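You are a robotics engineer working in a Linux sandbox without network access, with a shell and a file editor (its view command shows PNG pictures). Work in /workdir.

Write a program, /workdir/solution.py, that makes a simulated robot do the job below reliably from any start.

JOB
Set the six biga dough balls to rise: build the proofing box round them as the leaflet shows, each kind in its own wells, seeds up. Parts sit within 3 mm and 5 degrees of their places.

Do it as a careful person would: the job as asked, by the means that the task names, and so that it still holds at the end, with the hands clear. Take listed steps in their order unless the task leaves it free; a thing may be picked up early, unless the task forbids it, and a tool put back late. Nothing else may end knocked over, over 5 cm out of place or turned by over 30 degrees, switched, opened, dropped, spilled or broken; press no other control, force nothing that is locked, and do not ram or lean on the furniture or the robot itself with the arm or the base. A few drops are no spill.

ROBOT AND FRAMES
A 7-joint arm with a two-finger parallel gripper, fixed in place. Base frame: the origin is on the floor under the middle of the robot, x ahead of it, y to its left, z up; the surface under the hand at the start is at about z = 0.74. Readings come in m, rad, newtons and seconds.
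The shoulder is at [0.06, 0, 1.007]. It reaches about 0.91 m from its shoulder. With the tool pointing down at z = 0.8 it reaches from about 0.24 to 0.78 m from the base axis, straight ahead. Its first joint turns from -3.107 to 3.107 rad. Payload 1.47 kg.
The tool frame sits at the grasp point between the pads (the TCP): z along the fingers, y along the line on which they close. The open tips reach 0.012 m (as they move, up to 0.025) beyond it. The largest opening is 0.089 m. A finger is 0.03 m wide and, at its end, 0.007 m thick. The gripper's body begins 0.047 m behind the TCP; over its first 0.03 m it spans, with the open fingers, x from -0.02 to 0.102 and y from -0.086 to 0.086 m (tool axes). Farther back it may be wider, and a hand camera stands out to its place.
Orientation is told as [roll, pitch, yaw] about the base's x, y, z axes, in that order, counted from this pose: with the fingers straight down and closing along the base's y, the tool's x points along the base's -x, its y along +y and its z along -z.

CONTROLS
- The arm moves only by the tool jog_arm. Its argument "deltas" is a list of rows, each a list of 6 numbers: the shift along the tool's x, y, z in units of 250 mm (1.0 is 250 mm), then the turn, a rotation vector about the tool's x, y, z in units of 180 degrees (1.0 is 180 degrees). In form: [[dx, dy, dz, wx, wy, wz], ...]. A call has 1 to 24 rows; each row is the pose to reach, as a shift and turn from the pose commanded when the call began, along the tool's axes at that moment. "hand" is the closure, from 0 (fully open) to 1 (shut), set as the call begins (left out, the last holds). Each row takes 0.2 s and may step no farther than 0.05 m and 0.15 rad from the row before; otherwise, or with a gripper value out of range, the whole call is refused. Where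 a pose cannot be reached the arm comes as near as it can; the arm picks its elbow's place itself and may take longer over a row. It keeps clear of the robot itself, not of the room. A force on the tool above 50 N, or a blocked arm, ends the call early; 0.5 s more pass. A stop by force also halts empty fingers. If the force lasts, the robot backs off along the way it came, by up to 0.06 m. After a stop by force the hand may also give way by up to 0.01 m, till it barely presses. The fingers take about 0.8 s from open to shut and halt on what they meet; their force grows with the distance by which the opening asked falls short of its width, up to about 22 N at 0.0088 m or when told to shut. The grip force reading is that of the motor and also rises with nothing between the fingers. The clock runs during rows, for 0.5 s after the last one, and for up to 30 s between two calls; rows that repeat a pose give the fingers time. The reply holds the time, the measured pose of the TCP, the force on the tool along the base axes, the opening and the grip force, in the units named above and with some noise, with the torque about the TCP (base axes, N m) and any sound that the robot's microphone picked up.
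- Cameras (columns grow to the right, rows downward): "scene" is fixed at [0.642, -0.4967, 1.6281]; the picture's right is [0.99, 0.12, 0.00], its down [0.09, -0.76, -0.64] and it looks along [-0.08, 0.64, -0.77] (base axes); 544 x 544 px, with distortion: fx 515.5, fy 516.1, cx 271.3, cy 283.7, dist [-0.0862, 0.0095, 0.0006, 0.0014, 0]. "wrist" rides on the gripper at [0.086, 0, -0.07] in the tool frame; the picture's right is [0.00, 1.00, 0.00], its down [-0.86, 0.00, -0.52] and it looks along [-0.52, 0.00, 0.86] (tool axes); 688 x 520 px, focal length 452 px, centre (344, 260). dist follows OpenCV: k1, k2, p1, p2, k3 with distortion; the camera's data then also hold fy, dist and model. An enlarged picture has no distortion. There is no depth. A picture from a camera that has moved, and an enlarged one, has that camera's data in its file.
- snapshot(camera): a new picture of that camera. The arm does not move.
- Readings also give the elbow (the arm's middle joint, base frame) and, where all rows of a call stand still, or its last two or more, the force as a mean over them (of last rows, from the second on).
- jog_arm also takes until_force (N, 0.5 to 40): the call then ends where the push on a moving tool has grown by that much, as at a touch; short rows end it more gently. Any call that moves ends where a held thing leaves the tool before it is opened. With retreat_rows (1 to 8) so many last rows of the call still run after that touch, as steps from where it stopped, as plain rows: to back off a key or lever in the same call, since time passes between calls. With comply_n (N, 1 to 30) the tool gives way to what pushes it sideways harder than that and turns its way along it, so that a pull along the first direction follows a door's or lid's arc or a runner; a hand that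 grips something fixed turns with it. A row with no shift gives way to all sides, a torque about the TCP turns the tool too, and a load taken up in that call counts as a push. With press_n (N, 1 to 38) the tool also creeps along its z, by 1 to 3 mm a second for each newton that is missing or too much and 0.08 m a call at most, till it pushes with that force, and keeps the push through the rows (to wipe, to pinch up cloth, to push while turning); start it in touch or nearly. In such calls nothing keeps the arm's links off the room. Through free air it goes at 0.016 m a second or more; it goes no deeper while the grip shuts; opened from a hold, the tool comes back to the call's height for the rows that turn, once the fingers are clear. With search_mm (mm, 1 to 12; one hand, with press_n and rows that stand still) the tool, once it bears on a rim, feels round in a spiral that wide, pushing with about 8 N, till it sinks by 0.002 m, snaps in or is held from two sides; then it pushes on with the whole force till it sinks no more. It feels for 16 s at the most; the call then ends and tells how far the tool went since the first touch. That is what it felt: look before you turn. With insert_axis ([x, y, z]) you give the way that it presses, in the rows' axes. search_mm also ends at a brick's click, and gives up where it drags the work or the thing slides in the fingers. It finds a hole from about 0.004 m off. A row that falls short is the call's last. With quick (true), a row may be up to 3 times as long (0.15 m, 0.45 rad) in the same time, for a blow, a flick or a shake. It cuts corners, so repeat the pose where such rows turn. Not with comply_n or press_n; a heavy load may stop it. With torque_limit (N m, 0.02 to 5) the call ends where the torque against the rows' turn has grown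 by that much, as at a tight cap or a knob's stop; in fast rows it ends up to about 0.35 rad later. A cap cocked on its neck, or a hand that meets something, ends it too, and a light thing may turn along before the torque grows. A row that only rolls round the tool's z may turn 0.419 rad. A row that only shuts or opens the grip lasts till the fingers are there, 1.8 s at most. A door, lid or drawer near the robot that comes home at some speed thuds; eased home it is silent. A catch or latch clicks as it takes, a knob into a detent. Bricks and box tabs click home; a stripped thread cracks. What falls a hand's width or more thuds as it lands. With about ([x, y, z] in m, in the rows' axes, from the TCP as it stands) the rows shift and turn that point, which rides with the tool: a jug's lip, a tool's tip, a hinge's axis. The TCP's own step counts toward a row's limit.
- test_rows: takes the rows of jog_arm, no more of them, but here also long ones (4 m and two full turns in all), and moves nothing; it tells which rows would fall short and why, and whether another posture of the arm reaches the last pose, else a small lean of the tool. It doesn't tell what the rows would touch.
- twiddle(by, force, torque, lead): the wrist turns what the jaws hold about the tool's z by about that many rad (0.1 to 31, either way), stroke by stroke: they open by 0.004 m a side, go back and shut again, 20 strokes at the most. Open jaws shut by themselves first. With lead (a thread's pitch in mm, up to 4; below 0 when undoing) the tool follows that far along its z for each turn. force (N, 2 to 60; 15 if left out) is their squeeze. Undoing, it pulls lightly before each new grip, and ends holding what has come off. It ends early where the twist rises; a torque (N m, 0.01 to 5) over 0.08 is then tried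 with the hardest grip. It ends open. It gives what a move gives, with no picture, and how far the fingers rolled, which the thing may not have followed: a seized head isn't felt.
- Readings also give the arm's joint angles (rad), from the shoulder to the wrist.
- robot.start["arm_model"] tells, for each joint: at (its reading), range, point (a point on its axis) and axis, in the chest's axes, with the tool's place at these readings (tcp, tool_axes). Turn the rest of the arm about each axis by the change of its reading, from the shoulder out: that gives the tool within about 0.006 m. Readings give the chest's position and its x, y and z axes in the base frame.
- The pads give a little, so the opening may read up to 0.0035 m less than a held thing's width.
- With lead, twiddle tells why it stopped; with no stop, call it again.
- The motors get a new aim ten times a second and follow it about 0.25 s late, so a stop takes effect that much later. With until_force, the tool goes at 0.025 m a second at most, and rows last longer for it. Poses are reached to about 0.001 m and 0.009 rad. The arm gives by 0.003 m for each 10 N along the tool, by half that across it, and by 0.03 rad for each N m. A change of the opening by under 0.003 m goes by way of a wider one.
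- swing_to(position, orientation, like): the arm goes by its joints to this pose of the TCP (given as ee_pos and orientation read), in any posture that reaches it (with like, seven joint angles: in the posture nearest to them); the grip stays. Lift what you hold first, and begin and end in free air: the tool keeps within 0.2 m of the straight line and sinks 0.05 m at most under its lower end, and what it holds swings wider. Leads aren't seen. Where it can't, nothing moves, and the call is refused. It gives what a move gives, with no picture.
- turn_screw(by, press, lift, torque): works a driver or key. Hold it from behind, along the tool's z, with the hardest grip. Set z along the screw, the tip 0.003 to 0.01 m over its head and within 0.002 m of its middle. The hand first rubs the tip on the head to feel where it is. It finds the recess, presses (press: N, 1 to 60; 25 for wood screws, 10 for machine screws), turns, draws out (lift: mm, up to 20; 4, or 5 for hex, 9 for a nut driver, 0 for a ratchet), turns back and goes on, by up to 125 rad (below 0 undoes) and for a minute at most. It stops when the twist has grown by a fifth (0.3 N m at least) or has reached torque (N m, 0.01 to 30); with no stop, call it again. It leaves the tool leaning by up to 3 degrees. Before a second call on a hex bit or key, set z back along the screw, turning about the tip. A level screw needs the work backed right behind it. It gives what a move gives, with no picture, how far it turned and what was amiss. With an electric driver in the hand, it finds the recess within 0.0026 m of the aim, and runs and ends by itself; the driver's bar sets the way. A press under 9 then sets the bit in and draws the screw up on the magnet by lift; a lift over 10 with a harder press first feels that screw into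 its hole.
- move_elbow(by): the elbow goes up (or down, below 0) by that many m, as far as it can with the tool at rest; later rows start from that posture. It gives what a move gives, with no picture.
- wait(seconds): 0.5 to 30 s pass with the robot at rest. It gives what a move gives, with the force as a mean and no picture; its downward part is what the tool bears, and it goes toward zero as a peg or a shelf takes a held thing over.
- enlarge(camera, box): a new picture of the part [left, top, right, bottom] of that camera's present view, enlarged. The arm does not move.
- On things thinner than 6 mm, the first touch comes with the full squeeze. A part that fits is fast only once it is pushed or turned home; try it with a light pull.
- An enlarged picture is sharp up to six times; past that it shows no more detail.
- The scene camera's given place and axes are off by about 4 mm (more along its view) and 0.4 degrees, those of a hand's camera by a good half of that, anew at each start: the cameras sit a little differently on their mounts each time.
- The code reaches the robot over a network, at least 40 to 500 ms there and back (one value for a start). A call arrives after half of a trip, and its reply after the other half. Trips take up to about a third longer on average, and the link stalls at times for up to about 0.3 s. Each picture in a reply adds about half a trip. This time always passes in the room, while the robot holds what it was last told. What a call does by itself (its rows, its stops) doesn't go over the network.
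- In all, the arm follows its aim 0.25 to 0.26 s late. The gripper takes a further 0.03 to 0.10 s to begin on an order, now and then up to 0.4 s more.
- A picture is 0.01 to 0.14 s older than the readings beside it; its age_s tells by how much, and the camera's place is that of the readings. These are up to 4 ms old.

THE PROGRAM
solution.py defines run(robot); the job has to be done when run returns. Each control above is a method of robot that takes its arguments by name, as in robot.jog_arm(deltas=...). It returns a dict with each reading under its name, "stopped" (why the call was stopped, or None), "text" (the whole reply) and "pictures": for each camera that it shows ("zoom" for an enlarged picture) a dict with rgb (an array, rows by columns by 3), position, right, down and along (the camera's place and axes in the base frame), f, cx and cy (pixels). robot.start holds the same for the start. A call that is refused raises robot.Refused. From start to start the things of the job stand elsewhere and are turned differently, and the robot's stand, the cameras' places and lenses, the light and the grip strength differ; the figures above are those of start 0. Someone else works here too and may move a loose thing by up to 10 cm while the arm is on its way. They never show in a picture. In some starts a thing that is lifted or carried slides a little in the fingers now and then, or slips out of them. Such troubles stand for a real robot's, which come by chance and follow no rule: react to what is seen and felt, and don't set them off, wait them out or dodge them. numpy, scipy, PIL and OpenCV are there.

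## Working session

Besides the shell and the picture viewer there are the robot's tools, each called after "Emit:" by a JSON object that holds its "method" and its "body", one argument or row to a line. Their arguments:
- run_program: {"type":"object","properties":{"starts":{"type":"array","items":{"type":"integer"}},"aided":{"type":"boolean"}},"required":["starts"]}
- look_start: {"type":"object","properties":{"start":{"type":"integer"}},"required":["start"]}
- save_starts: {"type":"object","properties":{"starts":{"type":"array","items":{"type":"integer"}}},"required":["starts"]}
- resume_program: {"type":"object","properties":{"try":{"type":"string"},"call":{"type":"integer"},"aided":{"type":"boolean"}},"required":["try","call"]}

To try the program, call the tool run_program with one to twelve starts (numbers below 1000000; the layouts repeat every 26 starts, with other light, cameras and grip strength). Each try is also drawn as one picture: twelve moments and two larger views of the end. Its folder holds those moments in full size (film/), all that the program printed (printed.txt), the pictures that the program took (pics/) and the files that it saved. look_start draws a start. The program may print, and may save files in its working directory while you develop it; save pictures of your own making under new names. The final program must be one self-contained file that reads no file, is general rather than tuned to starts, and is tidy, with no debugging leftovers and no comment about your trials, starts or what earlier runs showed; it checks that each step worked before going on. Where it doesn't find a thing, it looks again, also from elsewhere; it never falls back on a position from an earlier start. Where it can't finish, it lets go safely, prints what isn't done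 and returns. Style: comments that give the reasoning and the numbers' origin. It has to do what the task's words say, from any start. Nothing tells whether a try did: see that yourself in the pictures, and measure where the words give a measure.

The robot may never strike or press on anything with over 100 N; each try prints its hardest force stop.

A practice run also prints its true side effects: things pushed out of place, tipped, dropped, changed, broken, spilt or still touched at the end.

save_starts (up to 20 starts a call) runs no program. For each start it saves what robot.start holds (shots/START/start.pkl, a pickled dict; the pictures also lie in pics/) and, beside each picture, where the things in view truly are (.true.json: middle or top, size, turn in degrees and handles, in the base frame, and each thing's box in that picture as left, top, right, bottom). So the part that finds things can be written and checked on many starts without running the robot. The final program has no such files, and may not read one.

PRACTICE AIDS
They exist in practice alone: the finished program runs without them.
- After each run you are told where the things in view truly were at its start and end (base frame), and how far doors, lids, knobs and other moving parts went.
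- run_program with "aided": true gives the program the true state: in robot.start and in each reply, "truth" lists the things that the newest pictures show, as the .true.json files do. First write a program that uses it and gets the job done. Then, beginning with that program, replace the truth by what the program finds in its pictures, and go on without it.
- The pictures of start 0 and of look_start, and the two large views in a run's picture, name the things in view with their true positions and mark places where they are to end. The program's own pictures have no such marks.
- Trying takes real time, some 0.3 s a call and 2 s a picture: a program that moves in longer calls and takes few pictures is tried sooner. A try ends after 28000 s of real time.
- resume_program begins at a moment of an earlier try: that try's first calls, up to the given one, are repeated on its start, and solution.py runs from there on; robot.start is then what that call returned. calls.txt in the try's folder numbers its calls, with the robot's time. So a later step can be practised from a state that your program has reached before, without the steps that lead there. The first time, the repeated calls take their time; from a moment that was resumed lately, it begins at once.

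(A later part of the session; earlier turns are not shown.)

```bash
cd /workdir; cat dev/src/65_find.py dev/src/70_cell.py dev/src/75_watch.py
```

```text
# --------------------------------------------------------------------------------------
# Finding things
# --------------------------------------------------------------------------------------

CELL = 4 * MM               # the grid of the maps that show the table from above


def likeness(view, tint, scale):
    """From 0 to 1, how well each pixel fits a tint; scale is in pixels per metre."""
    hues, specks = view.hues - view.lens.cast, 0
    if tint[2] != ANY:
        grey = view.log[..., 1]
        specks = blurred(np.minimum(grey - despeckled(grey, SPECK * scale), 0.3), 3 * MM * scale)
        hues = blurred(hues, 2 * MM * scale)
    return np.prod([np.clip(np.minimum(value - low, high - value) / 0.04 + 0.5, 0, 1)
                    * np.ones_like(view.free, np.float32)
                    for value, (low, high) in zip((hues[..., 0], hues[..., 1], specks), tint)], 0)


class Overhead:
    """A part of the table as seen from straight above, pieced together from views."""

    def __init__(self, views, outline):
        """outline holds points on the table; things are looked for within their hull."""
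        self.views, self.corner = views, outline.min(0) - 0.1
        self.size = tuple(int(side / CELL) for side in outline.max(0) + 0.1 - self.corner)
        self.within = np.zeros(self.size[::-1], np.uint8)
        cv2.fillConvexPoly(self.within, cv2.convexHull(self.cells(outline)), 1)

    def cells(self, points):
        return ((points[..., :2] - self.corner) / CELL).round().astype(np.int32)

    def place(self, column, row):
        return self.corner + CELL * np.array([column, row]).T

    def bare_table(self):
        """Points at which the views show the table's green; stray green elsewhere is left out."""
        green = cv2.erode(np.uint8(self.map(GREEN, TABLE) > 0.2), np.ones((3, 3), np.uint8))
        _, patch = cv2.connectedComponents(cv2.dilate(green, np.ones((21, 21), np.uint8)))
        if not green.any():
            raise Trouble("the table is not seen")
        return self.place(*np.nonzero(green & (patch == np.bincount(patch[green > 0]).argmax()))[::-1])

    def map(self, tint, z, known=()):
        """+0.5 where the views show the tint at height z, -0.5 where not, 0 where unseen.

        Pixels that show a known thing count against the tint, but only a little, as that
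        thing may be hiding the one looked for."""
        total = 0
        cells = np.array([[CELL, 0, self.corner[0]], [0, CELL, self.corner[1]], [0, 0, z], [0, 0, 1]])
        for view in self.views:
            taken = view.cover([*known, *view.load])
            match = likeness(view, tint, view.focal[0] / (view.eye[2] - z)) * (1 - taken) - 0.5
            weight = view.free * (1 - np.float32(0.8) * taken)
            lens = np.vstack([np.c_[np.diag(view.focal), view.centre], (0, 0, 1)])
            total += cv2.warpPerspective(np.dstack([match * weight, weight]).astype(np.float32),
                                         lens @ inverse(view.camera)[:3] @ cells, self.size,
                                         flags=cv2.INTER_LINEAR | cv2.WARP_INVERSE_MAP)
        return total[..., 0] / np.maximum(total[..., 1], 0.2)

    def sightings(self, kind, z, known, most):
        """(score, pose) where the kind's footprint has its tint and the surroundings do not."""
        tinted = self.map(kind.tint, z + kind.face, known)
        radius = np.hypot(*kind.shape.corners.T[:2]).max()
        half = int(radius / CELL) + 5
        yaws = np.arange(0, 2 * np.pi / len(kind.turns), max(2 * CELL / radius, 4 * DEG))
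        scores = []
        for yaw in yaws:
            inside = np.zeros((2 * half + 1,) * 2, np.uint8)
            for solid in kind.shape.solids:
                flat = apply(level(0, 0, 0, yaw), solid.corners)[:, :2] / CELL + half
                cv2.fillConvexPoly(inside, cv2.convexHull((16 * flat).astype(np.int32)), 1, shift=4)
            around = cv2.dilate(inside, np.ones((7, 7), np.uint8)) - inside
            kernel = np.float32(inside / inside.sum() - around / around.sum())
            scores.append(cv2.filter2D(tinted, -1, kernel, borderType=cv2.BORDER_CONSTANT))
        best, which, found = np.max(scores, 0) * self.within, np.argmax(scores, 0), []
        while len(found) < most and best.max() > 0.1:
            row, column = np.unravel_index(best.argmax(), best.shape)
            found.append((best.max(), level(*self.place(column, row), z, yaws[which[row, column]])))
            span = np.maximum(0.9 * kind.shape.box[1, :2], 0.02)
            spent = apply(found[-1][1], [(*span * c, 0) for c in CORNERS])
            cv2.fillConvexPoly(best, self.cells(spent), 0)
        return found

    def identify(self, kind, known, count, riders=()):
        """The poses of up to count things of a kind, the surest first. known lists the (shape,
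        pose) of other things, riders those of what sits in this one, in its own frame."""
        carrier = {BALL: BOARD, THERMOMETER: BLOCK}.get(kind.shape)
        masks = [part for part in known if part[0] is not carrier]
        spare = 10 if kind is FLOURED else 2        # flour on the board has the same tint
        matches = []
        for z in kind.levels:
            for tinted, where in self.sightings(kind, z, masks, count + spare):
                hiding = known + [(shape, where @ seat) for shape, seat in riders]
                matches.append((tinted, pin_down(kind, where, self.views, hiding)))
        found = []
        for tinted, match in sorted(matches, key=lambda m: -m[0] - 2 * m[1].support):
            note("   cand", kind.name, tinted, match.support, match.where[:3, 3] / MM)
            if match.support > kind.proof and all(distance(match.where, w) > 0.03 for w in found):
                found.append(match.where)
        return found[:count]


def thermometer_rests(x, y, ways=4):
    """The ways in which the thermometer can rest with its head over a point: on its rim and
    its stem's tip, on its rim alone, on its face, and upright on the block."""
    for tilt, height, headings in ((72, 22, 24), (90, 21, 24), (180, 6.5, 1), (0, 71.5, 1))[:ways]:
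        for k in range(headings):
            axes = turn(UP * 2 * np.pi * k / headings) @ turn((0, tilt * DEG, 0))
            yield pose(np.array([x, y, TABLE + height * MM]) - axes @ THERMOMETER_HEAD, axes)


def pin_down(kind, where, views, hiding):
    """Matches a kind's edges to the views, from a sighting that may be a centimetre off."""
    views = [view for view in views if view.shows(apply(where, kind.shape.corners)).mean() > 0.2]
    if not views:
        return Fit(where, 0, 0)
    if kind.shape is BALL:
        return search(BALL, at_height(where, TABLE + 6 * MM), views, (0.014, 0.014, 0.006), hiding)
    if kind is K_THERMOMETER:
        tried = [search(THERMOMETER, rest, views[-3:], (14 * MM, 14 * MM, 0), hiding, finest=2 * MM)
                 for rest in thermometer_rests(*where[:2, 3])]
        fits = [fit(THERMOMETER, t.where, views, (0.003, 0.003, 0.002, 0.04, 0.04, 0.15), 3 * MM,
                    hiding, pose(apply(t.where, THERMOMETER_HEAD)))
                for t in sorted(tried, key=lambda t: -t.support)[:6]]
        return max(fits, key=lambda f: f.support)
    for reach in (12 * MM, 4 * MM):
        found = fit(kind.shape, where, views, kind.rest_slack * (2, 2, 1, 1, 1, 1), reach, hiding,
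                    level(*where[:3, 3], yaw_of(where)))
        where = found.where
    return found


# --------------------------------------------------------------------------------------
# Getting about without touching anything
# --------------------------------------------------------------------------------------

CAMERA_AT = np.array([0.086, 0, -0.07])    # the hand's camera in the tool frame
CAMERA_LEAN = 31.1 * DEG                   # between its line of sight and the fingers
OVERHEAD = 15 * MM                         # room kept over the tallest part on the way


def looking_at(target, reach, yaw, pitch=CAMERA_LEAN):
    """The tool's pose that puts target in the middle of the picture."""
    axes = tool_axes(yaw, pitch)
    sight = axes @ np.array([-np.sin(CAMERA_LEAN), 0, np.cos(CAMERA_LEAN)])
    return pose(np.asarray(target) - reach * sight - axes @ CAMERA_AT, axes)


def backed(tool, by):
    return shifted(tool, -by * tool[:3, 2])


def lean_of(tool):
    return np.arccos(np.clip(-tool[2, 2], -1, 1))


def box_corners(boxes):
    pick = np.array(list(itertools.product((0, 1), repeat=3)))
    return boxes[:, pick, (0, 1, 2)].reshape(-1, 3)


def box_distance(points, boxes):
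    """The least distance between any point and any box."""
    outside = np.maximum(boxes[:, :1] - points, points - boxes[:, 1:])
    return np.sqrt(np.square(np.maximum(outside, 0)).sum(2).min(initial=1.0))


class Cell:
    """The arm, its camera, and what is known to stand on the table."""

    def __init__(self, robot):
        self.robot, self.arm, self.lens = robot, Arm(robot), Lens()
        self.things = [Thing(kind) for kind in KINDS for _ in range(kind.count)]
        self.held = self.in_hand = None     # the thing held, and its pose in the tool frame
        self.table = np.zeros((0, 2))       # points at which the table has been seen bare

    def picture(self):
        view = View({**self.arm.reading, **self.robot.snapshot(camera="wrist")}, "wrist", self.lens)
        if self.held:
            view.load = [(self.held.kind.shape, view.tool @ self.in_hand)]
        return view

    def others(self, thing):
        return [t for t in self.things if t is not thing and t is not self.held]

    def obstacles(self, besides=None, near=None):
        cloud = np.vstack([np.zeros((0, 3))] + [t.cloud for t in self.others(besides)])
        return cloud if near is None else cloud[np.hypot(*(cloud - near[:3, 3]).T[:2]) < 0.35]

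    def room(self, tool, gap, cloud, laden=False):
        """How far the hand, and what it holds if laden, is from the table and the cloud."""
        boxes = hand_boxes(gap)
        corners = apply(tool, box_corners(boxes))
        near = ((cloud > corners.min(0) - 0.03) & (cloud < corners.max(0) + 0.03)).all(1)
        least = min(corners[:, 2].min() - TABLE,
                    box_distance(apply(inverse(tool), cloud[near]), boxes))
        if laden and self.held:
            local = apply(inverse(tool @ self.in_hand), cloud)
            least = min(least, box_distance(local, self.held.kind.shape.box[None]))
        return least

    def ceiling(self):
        """The height above which there is nothing but the leaflet."""
        tops = [(t.kind.shape.corners @ t.where[2, :3]).max() + t.where[2, 3] for t in self.things
                if t.kind is not K_LEAFLET and t is not self.held]
        return max(tops + [TABLE + POST_TOP * MM]) + OVERHEAD

    def aloft(self, tool, gap, laden):
        """The pose from which the hand can travel: over a load, or back along the fingers."""
        corners = box_corners(hand_boxes(gap))
        if laden and self.held:
            corners = np.vstack([corners, apply(self.in_hand, self.held.kind.shape.corners)])
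        short = max(self.ceiling() - apply(tool, corners)[:, 2].min(), 0)
        aside = np.zeros(2) if laden and self.held else tool[:2, 2] / tool[2, 2]
        way = np.r_[aside / max(np.linalg.norm(aside) / 0.7, 1), 1]
        return self.arm.within_reach(shifted(tool, short * way)) if short else tool

    def goes_straight(self, start, goal):
        """Large parts are carried level and in a line; the joints' own way is surer otherwise."""
        return self.held is not None and max(lean_of(start), lean_of(goal)) < 10 * DEG

    def leg(self, start, goal):
        """Poses on the way from start to goal."""
        first, last = self.arm.posture(start), self.arm.posture(goal)
        if last is None:
            return None
        first = self.arm.joints if first is None else first
        shares = np.linspace(0, 1, int(np.abs(last - first).max() / 0.15) + 6)[1:-1]
        poses = [self.arm.forward(first + s * (last - first))[0] for s in shares]
        if self.goes_straight(start, goal):
            for s, p in zip(shares, poses):
                p[:3, 3] = start[:3, 3] + s * (goal[:3, 3] - start[:3, 3])
        return poses

    def rise(self):
        up = self.aloft(self.arm.aim, self.arm.gap, True)
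        if distance(up, self.arm.aim) > 2 * MM:
            self.arm.move(up, step=0.025)

    def travel(self, goal):
        """Goes to a pose aloft: directly, or by a point higher up and nearer to the robot."""
        self.rise()
        start, cloud = self.arm.aim, self.obstacles()
        (a, _), (b, _) = self.arm.bearing(start[:3, 3]), self.arm.bearing(goal[:3, 3])
        routes = [[goal]] + [[raised(start, up), raised(goal, up), goal] for up in (0.03, 0.07)]
        for radius, up, p in itertools.product((0.45, 0.36), (0.04, 0.12), (goal, start)):
            z = max(start[2, 3], goal[2, 3]) + up
            via = pose(self.arm.pivots[0] * (1, 1, 0) + turn(UP * (a + b) / 2) @ (radius, 0, z),
                       tool_axes(yaw_of(p)))
            routes.append([via, goal])
        for route in routes:
            legs = [self.leg(*ends) for ends in zip([start] + route, route)]
            if all(leg is not None and all(self.room(p, self.arm.gap, cloud, True) > 10 * MM
                                           for p in leg) for leg in legs):
                for p in route:
                    if self.goes_straight(self.arm.aim, p):
                        self.arm.move(p, spin=self.arm.spin_to(p))
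                    else:
                        self.arm.swing(p)
                return
        raise Trouble("no free way for the hand")

    def look_at(self, target, reach, heading=None, pitch=CAMERA_LEAN):
        """Takes a picture of target, as nearly from the wanted side and slant as there is room."""
        arm, cloud = self.arm, self.obstacles()
        self.rise()
        if not self.held and arm.asked_gap < FULL_GAP - 3 * MM:
            arm.set_gap(FULL_GAP)
        heading = yaw_of(arm.aim) if heading is None else heading
        tips = np.arange(-3, 2) * 0.25
        if self.held and self.held.kind.shape.radius > 0.06:
            pitch, tips = 0, (0, 0.12, -0.12)       # a large part would twist out of a tilted hand
        changes = sorted(itertools.product(np.arange(-8, 8) * np.pi / 8, tips),
                         key=lambda c: abs(c[0]) + 3 * abs(c[1]))
        for turned, tipped in changes:
            tool = looking_at(target, reach, heading + turned, pitch + tipped)
            tool = raised(tool, self.aloft(tool, arm.gap, True)[2, 3] - tool[2, 3])
            if arm.posture(tool) is not None and self.room(tool, arm.gap, cloud, True) > 25 * MM:
                self.travel(tool)
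                return self.picture()
        raise Trouble("no place to look from")


# --------------------------------------------------------------------------------------
# Keeping track of where things are
# --------------------------------------------------------------------------------------

HOST_SLACK = (2 * MM, 2 * MM, 0, 0, 0, 0.008)       # for what has been measured well before
WORKSPACE = np.array([(-0.5, -1.1), (1.2, 1.1)])    # a little more than the arm can reach


class Missing(Trouble):
    def __init__(self, thing):
        super().__init__(f"the {thing.kind.name} is not where it was")
        self.thing, thing.lost = thing, True


def upright_frame(p):
    """The same pose of a round thing, spun about its own axis so that its y is level."""
    axis = p[:3, 2]
    return pose(p[:3, 3], turn(UP * np.arctan2(axis[1], axis[0])) @ turn((0, tilt_of(p), 0)))


class Watcher(Cell):
    def one(self, kind):
        return next(t for t in self.things if t.kind is kind)

    def in_the_way(self, thing):
        return [(t.kind.shape, t.where) for t in self.others(thing) if not t.lost]

    def relocate(self, thing, where):
        """Notes a thing's new pose; what sits in it has come along."""
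        for other in self.things:
            if other.rides_on(thing):
                other.where = where @ inverse(thing.where) @ other.where
        thing.where = upright_frame(where) if thing.kind is K_THERMOMETER else where

    def match(self, thing, where, views, reach, slack=None, sure=0.0):
        """Measures a thing near a pose; None if it is not there. sure asks for more support."""
        if slack is None:
            # What sits in its seat has a known height.
            slack = thing.kind.rest_slack * (1, 1, not thing.host, 1, 1, 1)
        if thing.kind.shape is BALL:
            found = search(BALL, where, views, slack[:3], self.in_the_way(thing))
            return found.where if found.firm > 0.5 + sure / 2 else None
        found = fit(thing.kind.shape, where, views, slack, reach, self.in_the_way(thing),
                    level(*where[:3, 3], yaw_of(where)))
        return found.where if found.support > 0.4 + sure and found.firm > 0.2 + sure else None

    def refit(self, thing, views, reach=6 * MM, slack=None, sure=0.0):
        """Measures a thing anew; if it is not quite where it was, looks round there first."""
        where = self.match(thing, thing.where, views, reach, slack, sure)
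        if where is None:
            near = search(thing.kind.shape, thing.where, views[-1:], (0.014, 0.014, 0),
                          self.in_the_way(thing), finest=1 * MM)
            where = self.match(thing, near.where, views[-1:], reach, sure=0.2)
        if where is None:
            raise Missing(thing)
        self.relocate(thing, where)

    def survey(self, offset):
        """Pictures from straight above, along two arcs round the robot as far as the table goes.

        Walls may stand at its edges, so the hand stays well inside the part already seen."""
        arm, views = self.arm, []
        foot = arm.pivots[0] * (1, 1, 0)
        first = arm.bearing(self.robot.start["ee_pos"])[0] + offset
        spots = [foot + turn(UP * (first + 0.38 * k)) @ (radius, 0, TABLE)
                 for k in sorted(range(-7, 8), key=abs) for radius in (0.42, 0.66)]
        open_spots = [0]
        while open_spots:
            spot = spots.pop(open_spots[0])
            try:
                views.append(self.look_at(spot, 0.54, arm.bearing(spot)[0] + np.pi))
            except Trouble:
                if not views:
                    raise
            self.lens.balance(views)
            bare = Overhead(views, WORKSPACE).bare_table()
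            self.table = np.unique(np.vstack([self.table, bare]), axis=0)
            sides = ConvexHull(self.table).equations
            open_spots = sorted((k for k, s in enumerate(spots) if (sides @ (*s[:2], 1)).max() < -0.1),
                                key=lambda k: np.linalg.norm(spots[k] - spot))
        return views

    def seek(self, views, outline):
        """Looks for the lost things in the views, within an outline on the table."""
        overhead = Overhead(views, outline)
        for kind in KINDS:
            lost = [t for t in self.things if t.kind is kind and t.lost]
            if not lost:
                continue
            riders = [t for t in self.things if t.rides_on(lost[0])]
            known = [(t.kind.shape, t.where) for t in self.others(None)
                     if not t.lost and t not in riders]
            seats = [(t.kind.shape, inverse(lost[0].where) @ t.where) for t in riders]
            for thing, where in zip(lost, overhead.identify(kind, known, len(lost), seats)):
                # Of the turns that look alike, the one nearest to how it stood.
                where = min((where @ turned for turned in kind.turns),
                            key=lambda p: abs(wrap(yaw_of(p) - yaw_of(thing.where))))
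                self.relocate(thing, where)
                thing.lost, thing.host, thing.seat = False, None, None
                note("FOUND", kind.name, where[:3, 3] / MM, yaw_of(where) / DEG, tilt_of(where) / DEG)

    def lacking(self):
        return [t for t in self.things if t.lost and (t.kind.grips or t.kind is K_BASE)]

    def confirm(self, views):
        """Measures anew all that stands loose; what is in view but not in its place is lost."""
        for thing in self.others(None):
            if not (thing.lost or thing.host):
                found = pin_down(thing.kind, thing.where, views, self.in_the_way(thing))
                if found.support > thing.kind.proof:
                    self.relocate(thing, found.where)
                elif found.support:
                    note("LOST", thing.kind.name, found.support)
                    thing.lost = True

    def take_stock(self):
        """Looks over the whole table, if need be a second time from other places."""
        views = []
        for offset in (0, 0.19):
            views += self.survey(offset)
            self.confirm(views)
            self.seek(views, self.table)
            if not self.lacking():
                break
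        return views

    def look_round(self, point):
        """Looks for lost things near a point. Another worker moves a thing by 0.1 m at most."""
        near = self.table[np.hypot(*(self.table - point[:2]).T) < 0.25]
        facing, views = self.arm.bearing(point)[0] + np.pi, []
        for side, slant in ((0, 0), (1.3, 20), (-1.3, 20), (np.pi, 10)):
            views.append(self.look_at(point, 0.42, facing + side, CAMERA_LEAN - slant * DEG))
            if len(views) > 1:
                self.seek(views, np.vstack([near, point[:2]]))
                if not self.lacking():
                    return
        self.take_stock()

    def calibrate(self, views):
        """Fits the camera's mounting to the base, seen from all round."""
        base = self.one(K_BASE)
        middle = base.where[:3, 3] + 0.05 * UP
        facing = self.arm.bearing(middle)[0] + np.pi
        close = [self.look_at(middle, 0.33, facing + side, CAMERA_LEAN - slant * DEG)
                 for side, slant in ((-2.2, 15), (-1, 35), (0, 0), (1, 35), (2.2, 15))]
        base.where = level(*base.where[:2, 3], TABLE, yaw_of(base.where))
        for reach in (8 * MM, 3 * MM):
            base.where = fit(BASE, base.where, views + close, (0.01, 0.01, 0.002, 0, 0, 0.05),
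                             reach, lens_slack=[0.003] * 3 + [0.006] * 3).where
        if any(self.match(base, base.where, [view], 3 * MM, HOST_SLACK) is None for view in close):
            self.lens.fix = np.eye(4)
            raise Missing(base)
        for thing in self.others(base):
            if not thing.lost and thing.kind.grips and thing.kind is not K_THERMOMETER:
                found = pin_down(thing.kind, thing.where, views + close, self.in_the_way(thing))
                thing.where = found.where if found.support > 0.45 else thing.where
```

```bash
cd /workdir; cat dev/src/80_skills.py dev/src/90_job.py
```

```text
# --------------------------------------------------------------------------------------
# Choosing grips
# --------------------------------------------------------------------------------------

APPROACH_PLAY = 10 * MM     # the fingers come down this much wider than the part
RELEASE_PLAY = 4 * MM       # and leave this much wider, as there is little room in the box
LAST_STRETCH = 0.04         # so far they come and go along their own direction


class Planner(Watcher):
    def reaches(self, tool):
        """Whether the arm can work at this pose and lift a part from there."""
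        if any(self.arm.posture(p, 0.16) is None for p in (tool, raised(tool, 0.03))):
            return False
        lifted = self.arm.within_reach(at_height(tool, self.ceiling() + 0.1))
        return all(self.arm.posture(p) is not None for p in (backed(tool, LAST_STRETCH), lifted))

    def effort(self, tool, gap, cloud, limit):
        """How awkward it is to bring the hand to this pose; inf where it is over limit."""
        lean = lean_of(tool)
        least = 4 * MM / max(limit - 3 * lean ** 2, 1e-6)       # the room that limit asks for
        least = max(least, 1.0 * MM)
        if lean > 60 * DEG or least > 12 * MM:
            return np.inf
        room = min(self.room(tool, gap, cloud), 12 * MM)
        if room < least or not self.reaches(tool):
            return np.inf
        near = backed(tool, LAST_STRETCH)
        top = self.aloft(backed(near, 0.02), gap, False)
        for p in [backed(tool, LAST_STRETCH / 2), near, *Arm.line(near, top)]:
            room = min(room, self.room(p, gap, cloud))
            if room < least:
                return np.inf
        return np.inf if self.arm.posture(top) is None else 4 * MM / room + 3 * lean ** 2

    def best_place(self, thing, in_hand, width, places, limit=99):
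        """Of the places, with all the turns that leave the part the same, the easiest."""
        best, chosen = limit, None
        for place in places:
            cloud = self.obstacles(thing, place)
            for turned in thing.kind.turns:
                tool = place @ turned @ inverse(in_hand)
                cost = self.effort(tool, width + RELEASE_PLAY, cloud, best - 0.01)
                if cost < best:
                    best, chosen = cost, place @ turned
        return best, chosen

    def choose_grip(self, thing, where, places, grips=None):
        """The grip that is easiest both for taking a thing at where and for setting it down
        at one of the places, or None."""
        cloud, placing, best, chosen = self.obstacles(thing, where), {}, 99, None
        grips = thing.kind.grips if grips is None else grips
        for grip in sorted(grips, key=lambda g: g.cost + lean_of(where @ g.taking)):
            # Grips that differ only by a turn that leaves the part the same set it down alike.
            alike = min(tuple((t @ grip.tool).round(4).flat) for t in thing.kind.turns)
            limit = best - grip.cost - placing.get(alike, 0.33) - 0.01
            cost = self.effort(where @ grip.taking, grip.width + APPROACH_PLAY, cloud, limit)
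            if cost < limit:
                if alike not in placing:
                    placing[alike] = self.best_place(thing, inverse(grip.tool), grip.width,
                                                     places, best)[0]
                if grip.cost + cost + placing[alike] < best:
                    best, chosen = grip.cost + cost + placing[alike], grip
        return chosen

    def resting_places(self, thing):
        """Places for a thing at the most open spot in easy reach or, if it does not fit
        there, the place that it came from."""
        spots = self.table[::7]
        spots = spots[np.abs(np.hypot(*(spots - self.arm.pivots[0, :2]).T) - 0.48) < 0.1]
        sides = ConvexHull(self.table).equations
        room = np.minimum(KDTree(self.obstacles(thing)[:, :2]).query(spots)[0],
                          -(spots @ sides[:, :2].T + sides[:, 2]).max(1))
        x, y = spots[room.argmax()]
        if room.max() < thing.kind.shape.radius + 0.01:
            return [thing.home]
        if thing.kind is K_THERMOMETER:
            return list(thermometer_rests(x, y, ways=2))[::2]
        return [level(x, y, TABLE, yaw * DEG) for yaw in range(0, 180, 30)]


# --------------------------------------------------------------------------------------
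# Taking and setting down
# --------------------------------------------------------------------------------------

class Bump(Trouble):
    """The hand touched something where all should be free."""


class BadGrip(Trouble):
    """The part has to be put down and taken anew."""


class Builder(Planner):
    def creep(self, goal, step=0.02):
        """A straight move near other things. A light touch ends it, and the hand goes back."""
        start = self.arm.aim
        stop = self.arm.jog(Arm.line(start, goal, step) + [goal], until_force=4)
        if stop and distance(self.arm.tool, goal) > 2.5 * MM:
            self.arm.move(start, step=0.02)
            raise Bump("the hand touched something on its way")

    def grasp(self, thing, grip):
        """Closes the hand on a thing, measuring its place twice on the way down."""
        arm, gap = self.arm, grip.width + APPROACH_PLAY
        self.rise()
        if abs(arm.asked_gap - gap) > 1 * MM:
            arm.set_gap(gap)
        self.travel(self.aloft(backed(thing.where @ grip.taking, LAST_STRETCH + 0.02), gap, False))
        views = [self.picture()]
        self.refit(thing, views)
        self.creep(backed(thing.where @ grip.taking, LAST_STRETCH))
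        views.append(self.picture())
        self.refit(thing, views, 3 * MM)
        self.creep(thing.where @ grip.taking, 5 * MM)
        self.shut_on(thing, grip)

    def take(self, thing, grip):
        arm = self.arm
        self.grasp(thing, grip)
        self.held, self.grip = thing, grip
        self.in_hand = inverse(arm.tool) @ thing.where @ grip.taking @ inverse(grip.tool)
        thing.home = thing.home if thing.host else thing.where
        thing.host = thing.seat = None
        arm.move(raised(arm.aim, 0.03), step=0.012)
        self.rise()
        self.see_load(6 * MM)

    def shut_on(self, thing, grip):
        """Hard parts get the full grip. Dough gets about half: the force grows with the
        opening asked falling short of the width, by 2.5 N a millimetre."""
        arm, soft = self.arm, thing.kind.shape is BALL
        arm.set_gap(grip.width - (6 if soft else 20) * MM)
        if soft and arm.gap < grip.width - 2 * MM:
            arm.set_gap(arm.gap - 5.5 * MM)
        if not self.holds() or not -(12 if soft else 4.5) * MM < arm.gap - grip.width < 3 * MM:
            note("shut to", arm.gap / MM)
            self.open_and_leave(max(grip.width, arm.gap) + APPROACH_PLAY)
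            raise Missing(thing)

    def holds(self):
        return self.arm.gap > self.arm.asked_gap + 1.2 * MM

    def open_and_leave(self, gap):
        self.arm.set_gap(gap)
        self.held = None
        self.arm.move(backed(self.arm.aim, LAST_STRETCH), step=0.015)
        self.rise()

    def see_load(self, reach):
        """Takes a picture and measures in it how the part sits in the fingers."""
        view, kind = self.picture(), self.held.kind
        view.load, last = [], view.tool @ self.in_hand
        pads = view.tool @ pose((0, 0, tip_depth(view.gap) - 10 * MM))

        def measure(slid, swung):
            """A match from one first guess, rated lower the less likely its movement is."""
            guess = raised(pads @ pose(axes=turn((0, swung * DEG, 0))) @ inverse(pads) @ last, -slid * MM)
            found = fit(kind.shape, guess, [view], kind.hand_slack, reach, frame=pads)
            moved = found.where @ inverse(last)
            shift = (apply(moved, pads[:3, 3]) - pads[:3, 3]) / MM
            doubt = np.linalg.norm(shift * (1, 1, 0.2)) + 0.4 * np.linalg.norm(turn_vector(moved)) / DEG
            return found.support - 0.01 * doubt, found

        # It may have slid down between the pads, or swung about the line that joins them.
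        if kind.shape is BALL:
            # Only its size tells a ball's distance, and poorly, so a shift counts as a slide.
            found = search(BALL, last, [view], (4 * MM, 2 * MM, 12 * MM),
                           axes=turn(UP * yaw_of(pads)), costs=(0.03, 0.02, 0.005))
        else:
            rated = [measure(0, 0)]
            for swings, enough in (((0,), 0.72), ((-5, 5), 0.6), ((-28, -22, -16, -10, 10, 16, 22, 28), 0.4)):
                if max(score for score, _ in rated) < enough + 0.1 * (kind is not K_PAN):
                    rated += [measure(slid, swung) for slid in (0, 4, 8, 12) for swung in swings]
            found = max(rated, key=lambda r: r[0])[1]
        if not self.holds() or found.support < 0.3:
            raise BadGrip(f"the {kind.name} is not seen in the hand")
        self.in_hand, view.load = inverse(view.tool) @ found.where, [(kind.shape, found.where)]
        return view

    def height_over(self, place):
        return (self.arm.tool @ self.in_hand)[2, 3] - place[2, 3]

    def sink(self, depth, step, force=3):
        """Goes straight down until the load touches; returns whether it did."""
        count = max(int(np.ceil(depth / step)), 1)
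        stop = self.arm.jog([raised(self.arm.aim, -depth * (k + 1) / count) for k in range(count)],
                            until_force=force)
        if not self.holds():
            raise Trouble(f"the {self.held.kind.name} slipped out")
        return bool(stop)

    def enter(self, place, entry):
        """Lowers the load from just over the seat's rim to just under it, if it will go."""
        arm, free = self.arm, self.arm.feel()
        rim = raised(arm.aim, entry - self.height_over(place))
        for sweep in range(3):
            touched = self.sink(arm.aim[2, 3] - rim[2, 3] + 3 * MM, 1 * MM)
            push = arm.feel() - free
            note("entry", touched, push, push[3:] @ place[:3, 1], (self.height_over(place) - entry) / MM)
            if not touched and push[2] < 1.5 and abs(push[3:] @ place[:3, 1]) < 0.1:
                return True
            if sweep < 2:
                # Caught on the rim: lean on it lightly and sweep across the slot.
                size = (1 + 0.5 * sweep) * MM
                arm.jog([shifted(rim, place[:3, :3] @ (x * size, y * size, -1.5 * MM))
                         for x in (0, 1, -1) for y in (0, 1, 2, 1, 0, -1, -2, -1)][1:]
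                        + [raised(rim, -1.5 * MM)])
        return False

    def bed(self, place, unsure):
        """Lowers the load until it rests, slowly over the last stretch; returns how far it
        then is above its place. A pane rubs in its slots, so it is pushed harder."""
        force = 7 if self.held.kind in PANES else 3
        for _ in range(5):
            before = self.height_over(place)
            if not (before - unsure > 5 * MM and self.sink(before - unsure, 5 * MM, force)):
                self.sink(self.height_over(place) + 3 * MM, 1 * MM, force)
            left = self.height_over(place)
            note("left", left / MM)
            if left < 3 * MM or left > before - 1 * MM:
                break
        return left

    def centre(self, place):
        """The arm wanders by a millimetre or so as it sinks. Where no seat guides the load,
        it is lifted a little and set down again if that has happened."""
        for _ in range(2):
            miss = (place - self.arm.tool @ self.in_hand)[:3, 3] * (1, 1, 0)
            note("centre", miss / MM)
            if np.linalg.norm(miss) < 1.2 * MM:
                return
            up = raised(self.arm.aim, 2 * MM)
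            self.arm.move(up, shifted(up, whole_steps(miss, SHIFT_STEP)))
            self.sink(4 * MM, 1 * MM)

    def let_go(self, place):
        self.relocate(self.held, place)
        self.open_and_leave(self.grip.width + RELEASE_PLAY)

    def easiest(self, places):
        """The place for the load. If it sits deeper in the hand than was planned, the fingers
        may touch before it does, and it then drops the last millimetres."""
        for drop in (0, 2 * MM, 4 * MM):
            place = self.best_place(self.held, self.in_hand, self.grip.width,
                                    [raised(p, drop) for p in places])[1]
            if place is not None:
                return raised(place, -drop)
        raise BadGrip(f"the {self.held.kind.name} cannot be set down as it is held")

    def lay_down(self, places):
        """Puts the load down on the table: at one of the places or else as it hangs.
        It may roll or rock there, so it has to be looked for again."""
        arm, thing = self.arm, self.held
        try:
            tool = self.easiest(places) @ inverse(self.in_hand)
        except BadGrip:
            tool = pose(axes=tool_axes(arm.bearing(places[0][:3, 3])[0] + np.pi))
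            load = apply(tool @ self.in_hand, thing.kind.shape.cloud)
            tool[:3, 3] = places[0][:3, 3] - (*load.mean(0)[:2], min(load[:, 2].min(), -0.025))
        self.travel(self.aloft(tool, arm.gap, True))
        self.creep(raised(tool, 0.025))
        self.sink(0.03, 1.5 * MM)
        self.let_go(arm.tool @ self.in_hand)
        thing.lost = True

    def set_down(self, host, seat):
        """Sets the load in a seat of host. Load and host are measured in the same pictures,
        so the arm's own errors, a millimetre or so, drop out."""
        arm, thing, kind = self.arm, self.held, self.held.kind
        place = self.easiest([host.where @ seat])
        turned = inverse(host.where) @ place
        # A ball that lay askew hangs lower than it seems to.
        unsure = (14 if kind.shape is BALL else 5) * MM
        over = raised(turned, kind.entry + unsure)
        # The camera looks back under the hand, so from beyond the seat it sees more of host.
        # The pan hangs to one side and hides that side, so it is moved farther that way.
        above = self.aloft(place @ inverse(self.in_hand), arm.gap, True)
        beyond = above[:3, :3] @ (0.05, self.in_hand[1, 3] * (kind is K_PAN), 0) * (1, 1, 0)
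        self.travel(next((p for p in (shifted(above, beyond), shifted(above, beyond / 2))
                          if arm.posture(p) is not None), above))
        from_above = self.see_load(6 * MM)
        self.refit(host, [from_above], 5 * MM, HOST_SLACK)
        # The picture tells least well how far the load is from the camera, so further tries
        # are made a little nearer and farther.
        for aside in np.array([0, 1, -1]) * kind.doubt:
            tool = host.where @ over @ inverse(self.in_hand)
            arm.move(at_height(tool, arm.aim[2, 3]))
            self.creep(tool)
            close = self.picture() if kind.shape is BALL else self.see_load(3 * MM)
            # From so near, little of host is left to see.
            self.refit(host, [from_above, close], 3 * MM, HOST_SLACK, sure=-0.15)
            tool = host.where @ over @ inverse(self.in_hand)
            arm.settle(shifted(tool, aside * unit(tool[:3, 0] * (1, 1, 0))), self.in_hand[:3, 3])
            start, place = arm.aim, host.where @ turned
            if kind.entry == 0 or self.enter(place, kind.entry):
                # With half of its stem in the hole, the thermometer slides home by itself.
                if self.bed(place, unsure) < (kind.entry / 2 if kind is K_THERMOMETER else 3.5 * MM):
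                    if kind.entry == 0 or kind is K_LID:
                        self.centre(place)
                    thing.host, thing.seat = host, seat
                    return self.let_go(place)
            arm.move(start, step=0.02)
            if kind.shape is BALL:
                break
        raise BadGrip(f"the {kind.name} does not go in")


# --------------------------------------------------------------------------------------
# The job
# --------------------------------------------------------------------------------------

def seat_at(x, y, z, yaw=0):
    return level(x * MM, y * MM, z * MM, yaw * DEG)


def well(column, row):
    return seat_at(column * WELL_X, row * WELL_Y, WELL_FLOOR)


# The leaflet's steps as (part, what takes it, its seat there). The tile goes in before the
# rails of the same step, which would leave the fingers no room.
STEPS = [(K_TILE, K_BASE, seat_at(0, 0, PLATE_TOP)),
         (K_RAIL, K_BASE, seat_at(0, 50, PLATE_TOP)), (K_RAIL, K_BASE, seat_at(0, -50, PLATE_TOP)),
         (K_PAN, K_BASE, seat_at(0, 0, PLATE_TOP + 20)),
         (FLOURED, K_PAN, well(0, 1)), (FLOURED, K_PAN, well(0, -1)),
         (POPPY, K_PAN, well(1, 1)), (POPPY, K_PAN, well(-1, -1)),
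         (FLAX, K_PAN, well(-1, 1)), (FLAX, K_PAN, well(1, -1)),
         (K_LONG, K_BASE, seat_at(0, 85.5, PLATE_TOP)),
         (K_LONG, K_BASE, seat_at(0, -85.5, PLATE_TOP)),
         (K_SHORT, K_BASE, seat_at(115.5, 0, PLATE_TOP, 90)),
         (K_SHORT, K_BASE, seat_at(-115.5, 0, PLATE_TOP, 90)),
         (K_LID, K_BASE, seat_at(0, 0, POST_TOP - 8)),
         (K_THERMOMETER, K_LID, seat_at(0, 0, KNOB_TOP - 58.5))]


class Job(Builder):
    drawn = 0.0                             # how far the pane stand has been drawn nearer

    def set_stand(self):
        """A pane can only be drawn straight out of its slot, and an upright hand may not
        reach the far ones. Then the stand is slid nearer by its nearest pane, and slid back
        before the last panes leave it."""
        arm = self.arm
        panes = [t for t in self.things if t.kind in PANES and not t.host and not t.lost]
        handle = min(panes, key=lambda t: arm.bearing(t.where[:3, 3])[1])
        inward = turn(UP * yaw_of(handle.where))[:, 1]
        inward *= np.sign(inward @ (arm.pivots[0] - handle.where[:3, 3]))

        def grips(pane, drawn):
            where = shifted(pane.where, inward * (drawn - self.drawn))
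            return [grip for grip in pane.kind.grips if self.reaches(where @ grip.tool)]

        needed = next((d for d in np.arange(0, 0.13, 0.01) if all(grips(t, d) for t in panes)), 0)
        if needed > self.drawn + 2 * MM or (needed < self.drawn - 0.015 and len(panes) <= 2):
            needed += 5 * MM * (needed > 0)
            grip = self.choose_grip(handle, handle.where, [handle.where], grips(handle, needed))
            if not grip:
                raise Bump("there is no way to slide the pane stand")
            self.grasp(handle, grip)
            start = arm.tool
            arm.jog(Arm.line(arm.aim, shifted(arm.aim, inward * (needed - self.drawn)), 5 * MM),
                    until_force=15)
            slid = inward @ (arm.tool - start)[:3, 3]
            note("slid", slid / MM, needed / MM)
            self.drawn += slid
            for thing in panes + [self.one(K_RACK)]:
                thing.where = shifted(thing.where, inward * slid)
            self.open_and_leave(grip.width + APPROACH_PLAY)

    def fetch(self, kind, host, seat):
        """Takes a part of this kind, in a grip in which it can be set in its seat. Where
        there is none, the part is first laid down in a handier way."""
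        goal = host.where @ seat
        loose = [t for t in self.things if t.kind is kind and not t.lost]
        loose = [t for t in loose if t.seat is seat] or [t for t in loose if not t.host]
        # One that has fallen into the box goes first. The outer panes go before the inner
        # ones, as the stand tips and jams when its last pane is drawn from an end.
        loose.sort(key=lambda t: (distance(t.where, host.where) > 0.13,
                                  -distance(t.where, self.one(K_RACK).where)))
        if kind in PANES and loose and not loose[0].host:
            self.set_stand()
        for thing in loose:
            grip = self.choose_grip(thing, thing.where, [goal])
            if grip:
                return self.take(thing, grip)
        for thing in loose:
            places = [p for p in self.resting_places(thing) if self.choose_grip(thing, p, [goal])]
            grip = self.choose_grip(thing, thing.where, places)
            if grip:
                self.take(thing, grip)
                self.lay_down(places)
                raise Trouble(f"the {kind.name} had to be laid down first")
        raise Bump(f"there is no way to take the {kind.name}")

    def misfit(self, thing, views):
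        """What is wrong with how a part sits, if anything, with a margin on the 3 mm and 5 degrees."""
        self.refit(thing.host, views, 3 * MM, HOST_SLACK)
        place = thing.host.where @ thing.seat
        slack = thing.kind.rest_slack * (1, 1, 3 * (len(views) > 1), 1, 1, 1)
        self.refit(thing, views, slack=slack)
        off = inverse(place) @ thing.where
        skew = abs(wrap(yaw_of(off), np.pi)) if len(thing.kind.turns) == 2 else 0
        note("check", off[:3, 3] / MM, skew / DEG, tilt_of(off) / DEG)
        if np.hypot(*off[:2, 3]) > 2.3 * MM or abs(off[2, 3]) > 2.5 * MM or skew > 2 * DEG:
            return f"the {thing.kind.name} lies {np.linalg.norm(off[:3, 3]) / MM:.1f} mm off"

    def check(self, thing):
        """Looks whether the part lies in its place: from where the hand is and, if that
        leaves a doubt, from two sides."""
        place = thing.where
        try:
            if not self.misfit(thing, [self.picture()]):
                return
        except Missing as trouble:
            trouble.thing.lost = False
        self.relocate(thing, place)
        middle = apply(place, thing.kind.shape.middle)
        facing = self.arm.bearing(middle)[0] + np.pi
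        fault = self.misfit(thing, [self.look_at(middle, 0.28, facing + side, CAMERA_LEAN - 20 * DEG)
                                    for side in (-1.2, 1.2)])
        if fault:
            raise Trouble(fault)

    def recover(self, trouble):
        print(f"Trying again: {trouble}.")
        note("TROUBLE", trouble)
        if self.held and not self.holds():
            thing, self.held = self.held, None
            thing.where, thing.lost = at_height(self.arm.tool @ self.in_hand, TABLE), True
        elif self.held and isinstance(trouble, BadGrip) and self.held.kind not in PANES:
            self.lay_down(self.resting_places(self.held))
        if self.lacking():
            self.look_round(self.lacking()[0].where[:3, 3])
        elif isinstance(trouble, Bump):
            self.take_stock()

    def put(self, kind, host, seat):
        trouble = None
        for _ in range(8):
            try:
                if trouble:
                    self.recover(trouble)
                if not self.held:
                    self.fetch(kind, host, seat)
                thing = self.held
                self.set_down(host, seat)
                return self.check(thing)
            except Trouble as caught:
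                trouble = caught
        raise Trouble(f"the {kind.name} is not in its place")
```

```bash
cd /workdir; cat dev/t48.py; cat dev/x_debug.py dev/x_run.py dev/x_balls.py dev/build.py dev/tr.sh dev/lg.sh
```

```text
from t32 import *
C=pickle.load(open('/tmp/cases.pkl','rb')); obs,off=pickle.load(open('/tmp/obs.pkl','rb'))
R={d:Run(d) for d in {c['run'] for c in C}}
P=dict(g=1,h=0,t=0,sp=0,sig=1.5,grow=0,desp=1)
def outline_scores(view, shape, where, shifts, hiding, width):
    rows = visible_edges(view, shape, where, hiding, most=110)
    if len(rows) < 12:
        return np.zeros((2, len(shifts)))
    points = apply(where, rows[:, 0]+P['grow']*MM*rows[:,2])
    pixels, depth = view.project(points + shifts[:, None])
    scale = view.focal[0] / np.median(depth)
    normal = edge_normals(view, where, rows) * max(width * scale, 1.0)
    low = np.clip(pixels.min((0, 1)) - 10 * MM * scale, 0, view.size - 8).astype(int)
    high = np.clip(pixels.max((0, 1)) + 10 * MM * scale, 8, view.size).astype(int)
    image, at = view.log[low[1]:high[1], low[0]:high[0]], pixels - low
    def step(picture):
        picture = blurred(picture, 0.5 * max(width * scale, 1.0))
        return sample(picture, at - normal) - sample(picture, at + normal)
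    def contrast(picture):
        s = step(picture); grey = s.mean(2, keepdims=True)
        size = np.sqrt(np.square(grey[..., 0]) + 4 * np.square(s - grey).sum(2))
        return size / (size + 0.1)
    score = contrast(image)
    if P['desp']:
        plain = despeckled(image, SPECK * scale)
        score = np.where(rows[:, 0, 2] > SEED_LINE, contrast(plain), score)
    score=score*P['g']
    if P['sp']:
        specks = blurred(np.minimum((image - plain).mean(2), 0.3), MM * scale)
        score -= P['sp'] * sample(specks, at + unit(normal) * 3 * MM * scale)
    if P['h']:
        bins=np.clip((image[...,::2]-image[...,1:2])/0.015+64,0,127).astype(int)@(128,1)
        mid=view.project(apply(where,BALL.middle))[0]-low
        r=np.hypot(*(np.indices(bins.shape)[::-1]-mid[:,None,None]))/scale
        free=view.free[low[1]:high[1], low[0]:high[0]]>0
        span=np.abs(shifts).max()
        def hist(m): return blurred(np.bincount(bins[m&free],minlength=128*128).reshape(128,128)/max((m&free).sum(),1),P['sig']).ravel()
        a,b=hist(r<max(20*MM-span,10*MM)),hist((r>27*MM+span/2)&(r<40*MM+span/2))
        score+=P['h']*step(np.float32((a+1e-5)/(a+b+2e-5))[bins])
    if P['t']:
        grey=image.mean(2); gy,gx=np.gradient(grey)
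        J=blurred(np.dstack([gx*gx,2*gx*gy,gy*gy]),0.6*max(width*scale,1))
        nx,ny=unit(normal).T; w=np.c_[ny*ny,-nx*ny,nx*nx]
        ein,eout=(np.sqrt(np.maximum(np.sum(sample(J,at+s*1.3*normal)*w,2),0)) for s in(-1,1))
        score+=P['t']*(ein-eout)/(ein+eout+0.04)
    seen = sample(view.free, pixels) * ((pixels > 2) & (pixels < view.size - 3)).all(2)
    return np.array([(score * seen).sum(1) / np.maximum(seen.sum(1), 0.7 * len(rows)), np.full(len(shifts), min(len(rows) / 60, 1))])
S.outline_scores=outline_scores
V={}
def V_(c,n):
    k=(c['run'],n)
    if k not in V:
        v=R[c['run']].view(n); del v.raw,v.rgb,v.hues; V[k]=v
    return V[k]
def test(verbose=False,**k):
    old=dict(P); P.update(k); rng=np.random.default_rng(0); out={}
    for c in C:
        if c['tilt']>3 or c['type']=='pre1': continue
        v=V_(c,c['n']); A=turn(UP*yaw_of(v.tool)); true=c['true']+(off[c['run']]*(1,1,0) if c['type']!='top' else 0)
        if c['type']=='top': f=S.search(BALL,shifted(c['guess'],rng.uniform(-1,1,3)*MM*(1,1,0)),[v],(8*MM,8*MM,0))
        elif c['type']=='hand': f=S.search(BALL,pose(true+UP*rng.uniform(-4,4)*MM),[v],(0,2*MM,10*MM),axes=A)
        else: f=S.search(BALL,pose(true+rng.uniform(-4,4,3)*MM),[V_(c,n) for n in c['ns']],(8*MM,)*3)
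        e=(f.where[:3,3]-true)@A/MM; out.setdefault((c['type'],c['name'][:3]),[]).append(np.r_[e,f.support])
        if verbose and np.linalg.norm(e[:2] if c['type']=='top' else e)>2: print('  ',c['run'][-2:],c['n'],c['type'],c['name'][:4],e,f.support)
    print(k)
    for t in sorted(out):
        a=np.array(out[t]); d=np.linalg.norm(a[:,:2] if t[0]=='top' else a[:,:3],axis=1)
        print('  ',t,'mean',a[:,:3].mean(0).round(1),'rms %.1f max %.1f sup min %.2f'%(np.sqrt((d**2).mean()),d.max(),a[:,3].min()))
    P.update(old)
if __name__=='__main__':
    for k in sys.argv[1:]: test(**eval('dict(%s)'%k))
import pickle, time, traceback
LOG = []
def note(*a):
    def f(x):
        if isinstance(x, (np.ndarray, list, tuple)):
            try: return np.array2string(np.asarray(x, float), precision=2, suppress_small=True, separator=',').replace(' ', '')
            except Exception: return str(x)
        if isinstance(x, float): return '%.4g' % x
        return str(x)
    with open('log.txt', 'a') as o: o.write(' '.join(f(x) for x in a) + '\n')
SHAPES = {id(v): k for k, v in list(globals().items()) if isinstance(v, Shape)}
_fit = fit
def fit(shape, where, views, slack, *a, **k):
    r = _fit(shape, where, views, slack, *a, **k)
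    fr = k.get('frame', a[2] if len(a) > 2 else None)
    fr = where if fr is None else fr
    d = inverse(fr) @ r.where @ inverse(where) @ fr
    if not QUIET:
        note('  fit', SHAPES.get(id(shape)), [getattr(v, 'n', -1) for v in views], 'd', d[:3, 3] / MM, turn_vector(d) / MM, 'sup %.2f %.2f' % (r.support, r.firm), 'at', r.where[:3, 3] / MM, '%.2f' % (yaw_of(r.where) / DEG))
        LOG.append(('fit', SHAPES.get(id(shape)), where, r.where, [getattr(v, 'n', -1) for v in views], views[0].lens.fix.copy(), r.support, fr, slack))
    return r
_search = search
def search(shape, where, views, spans, *a, **k):
    r = _search(shape, where, views, spans, *a, **k)
    if not QUIET:
        note('  search', SHAPES.get(id(shape)), [getattr(v, 'n', -1) for v in views], 'd', (r.where - where)[:3, 3] / MM, 'sup %.2f %.2f' % (r.support, r.firm), 'at', r.where[:3, 3] / MM)
        LOG.append(('fit', SHAPES.get(id(shape)), where, r.where, [getattr(v, 'n', -1) for v in views], views[0].lens.fix.copy(), r.support, where, spans))
    return r
QUIET = False; WALL = {}; T0 = time.time()
class Spy:
    def __init__(s, robot):
        s.r, s.n, s.start, s.Refused, s.truth = robot, 0, robot.start, robot.Refused, {}
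        s.keep(robot.start)
        if 'arm_model' not in s.start: note('no arm model'); s.start = {**s.start, 'arm_model': MODEL}
    def keep(s, r):
        for t in r.get('truth', []): s.truth[(t['name'], tuple(np.round(t['centre'], 2)))] = t
    def __getattr__(s, name):
        def call(**k):
            s.n += 1
            t0 = time.time(); r = getattr(s.r, name)(**k); s.keep(r); s.last = r
            WALL[name] = WALL.get(name, 0) + time.time() - t0
            if name in ('snapshot', 'enlarge'): note('#%d' % s.n, name, k)
            else:
                o = {a: b for a, b in k.items() if a not in ('deltas', 'like', 'position', 'orientation')}
                extra = [l for l in r['text'].split('\n') if any(w in l.lower() for w in ('sound', 'heard', 'short', 'left the', 'thud', 'click'))]
                note('#%d' % s.n, '%.1f' % r['clock'], name, len(k.get('deltas', [])), o or '', np.array(r['ee_pos']) / MM, 'F', r['force'], r['moment'], 'gap %.1f/%.0fN' % (r['finger_gap'] / MM, r['gripper_force']), 'q3 %.2f' % r['joint angles'][2], (r['stopped'] or '')[:70], *extra)
            return r
        return call
_picture = Cell.picture
def picture(self, *a, **k):
    v = _picture(self, *a, **k); v.n = self.robot.n; v.truth = self.robot.last.get('truth')
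    LOG.append(('view', v.n, v.tool, v.gap, v.truth))
    return v
Cell.picture = picture
def dump():
    pickle.dump(LOG, open('log.pkl', 'wb'))
def save(c, n):
    si = lambda t: [k for k, s in enumerate(STEPS) if s[2] is t.seat]
    st = dict(n=n, call=c.robot.n, clock=c.arm.reading['clock'], fix=c.lens.fix, cast=c.lens.cast, aim=c.arm.aim, asked=c.arm.asked_gap, table=c.table[::5].astype(np.float16), ee=c.robot.start['ee_pos'],
              model=(c.arm.rest, c.arm.rest_tool, c.arm.pivots, c.arm.axes, c.arm.limits),
              things=[(t.kind.name, t.where, c.things.index(t.host) if t.host else -1, si(t), t.lost) for t in c.things])
    LOG.append(('state', st)); dump(); note('wall %.0f cpu %.0f' % (time.time() - T0, time.process_time()), *['%s %.0f' % x for x in WALL.items()])
def restore(c, st):
    a = c.arm; a.rest, a.rest_tool, a.pivots, a.axes, a.limits = st["model"]
    c.lens.fix, c.lens.cast, c.table = st['fix'], st['cast'], st['table'].astype(float); c.arm.aim = st['aim']; c.arm.asked_gap = st['asked']
    for t, (k, w, h, si, lost) in zip(c.things, st['things']):
        t.home = w; t.where, t.host, t.seat, t.lost = w, c.things[h] if h >= 0 else None, STEPS[si[0]][2] if si else None, lost
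def resume(c):
    restore(c, STATE); c.robot.n = STATE['call'] - 1; c.robot.start = {**c.robot.start, 'ee_pos': STATE['ee']}
    return STATE['n']
def run(robot):
    robot = Spy(robot)
    try: job(robot)
    except Exception: print(traceback.format_exc()[-700:])
    dump()
def job(robot):
    c = Job(robot); first = 0
    if robot.start['clock'] > 1:
        first = resume(c)
    else:
        views = c.take_stock(); LOG.append(('nsurvey', len(views)))
        c.calibrate(views)
        print('lost', [t.kind.name for t in c.things if t.lost])
    LOG.append(('lens', c.lens.fix))
    for n, (k, hk, seat) in list(enumerate(STEPS))[first:LAST]:
        if n in SKIP: continue
        note('=====', n, k.name, 'after call', robot.n); save(c, n)
        c.put(k, c.one(hk), seat)
    save(c, LAST)
LAST = 16; SKIP = ()

_check = Job.check
def check(self, thing):
    if thing.kind.shape is not BALL: return _check(self, thing)
    middle = apply(thing.where, BALL.middle)
    v = self.look_at(middle, 0.2)
    LOG.append(('ballview', v.n, thing.kind.name, thing.where.copy(), thing.host.where.copy(), thing.seat))
Job.check = check
RNG = np.random.default_rng(int(time.time() * 1e3) % 100000)
for k in (5, 7, 9):
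    STEPS[k][2][:2, 3] += RNG.uniform(-2.5, 2.5, 2) * MM
import glob,sys
def build(extra=(),out='/workdir/solution.py',skip=()):
    fs=[f for f in sorted(glob.glob('/workdir/dev/src/*.py')) if not any(s in f for s in skip)]
    open(out,'w').write(''.join(open(f).read() for f in fs+list(extra)).rstrip('\n')+'\n')
if __name__=='__main__':
    build(sys.argv[1:]); build((),'/workdir/dev/S.py')
#!/bin/bash
# tr.sh RUN k before [width]: the lines before the k-th trouble
f=$(ls -d runs/$1*|head -1)/log.txt; n=$(grep -n TROUBLE $f | sed -n "$2p" | cut -d: -f1)
head -n $n $f | grep -v "snapshot\|^settle" | tail -n $3 | sed -E "s/jog_arm/j/; s/swing_to 0/sw/; s/ q3 [-0-9.]*//; s/\{'hand': ([0-9.]{1,5})[0-9]*\}/h\1/; s/\{'until_force': ([0-9.]*)\}/u\1/; s/stopped in row ([0-9]*): the force.*/TOUCH\1/; s/ +/ /g" | cut -c1-${4:-130}
#!/bin/bash
# lg.sh RUN from to : compact log between two call numbers
awk -v a=$2 -v b=$3 '/^#/{n=substr($1,2)+0} n>=a&&n<=b' runs/$1*/log.txt | grep -v snapshot | sed -E "s/jog_arm/j/; s/ q3 [-0-9.]*//; s/\{'hand': ([0-9.]{1,5})[0-9]*\}/h\1/; s/\{'until_force': ([0-9.]*)\}/u\1/; s/stopped in row ([0-9]*): the force.*/TOUCH\1/" | cut -c1-${4:-150}
```

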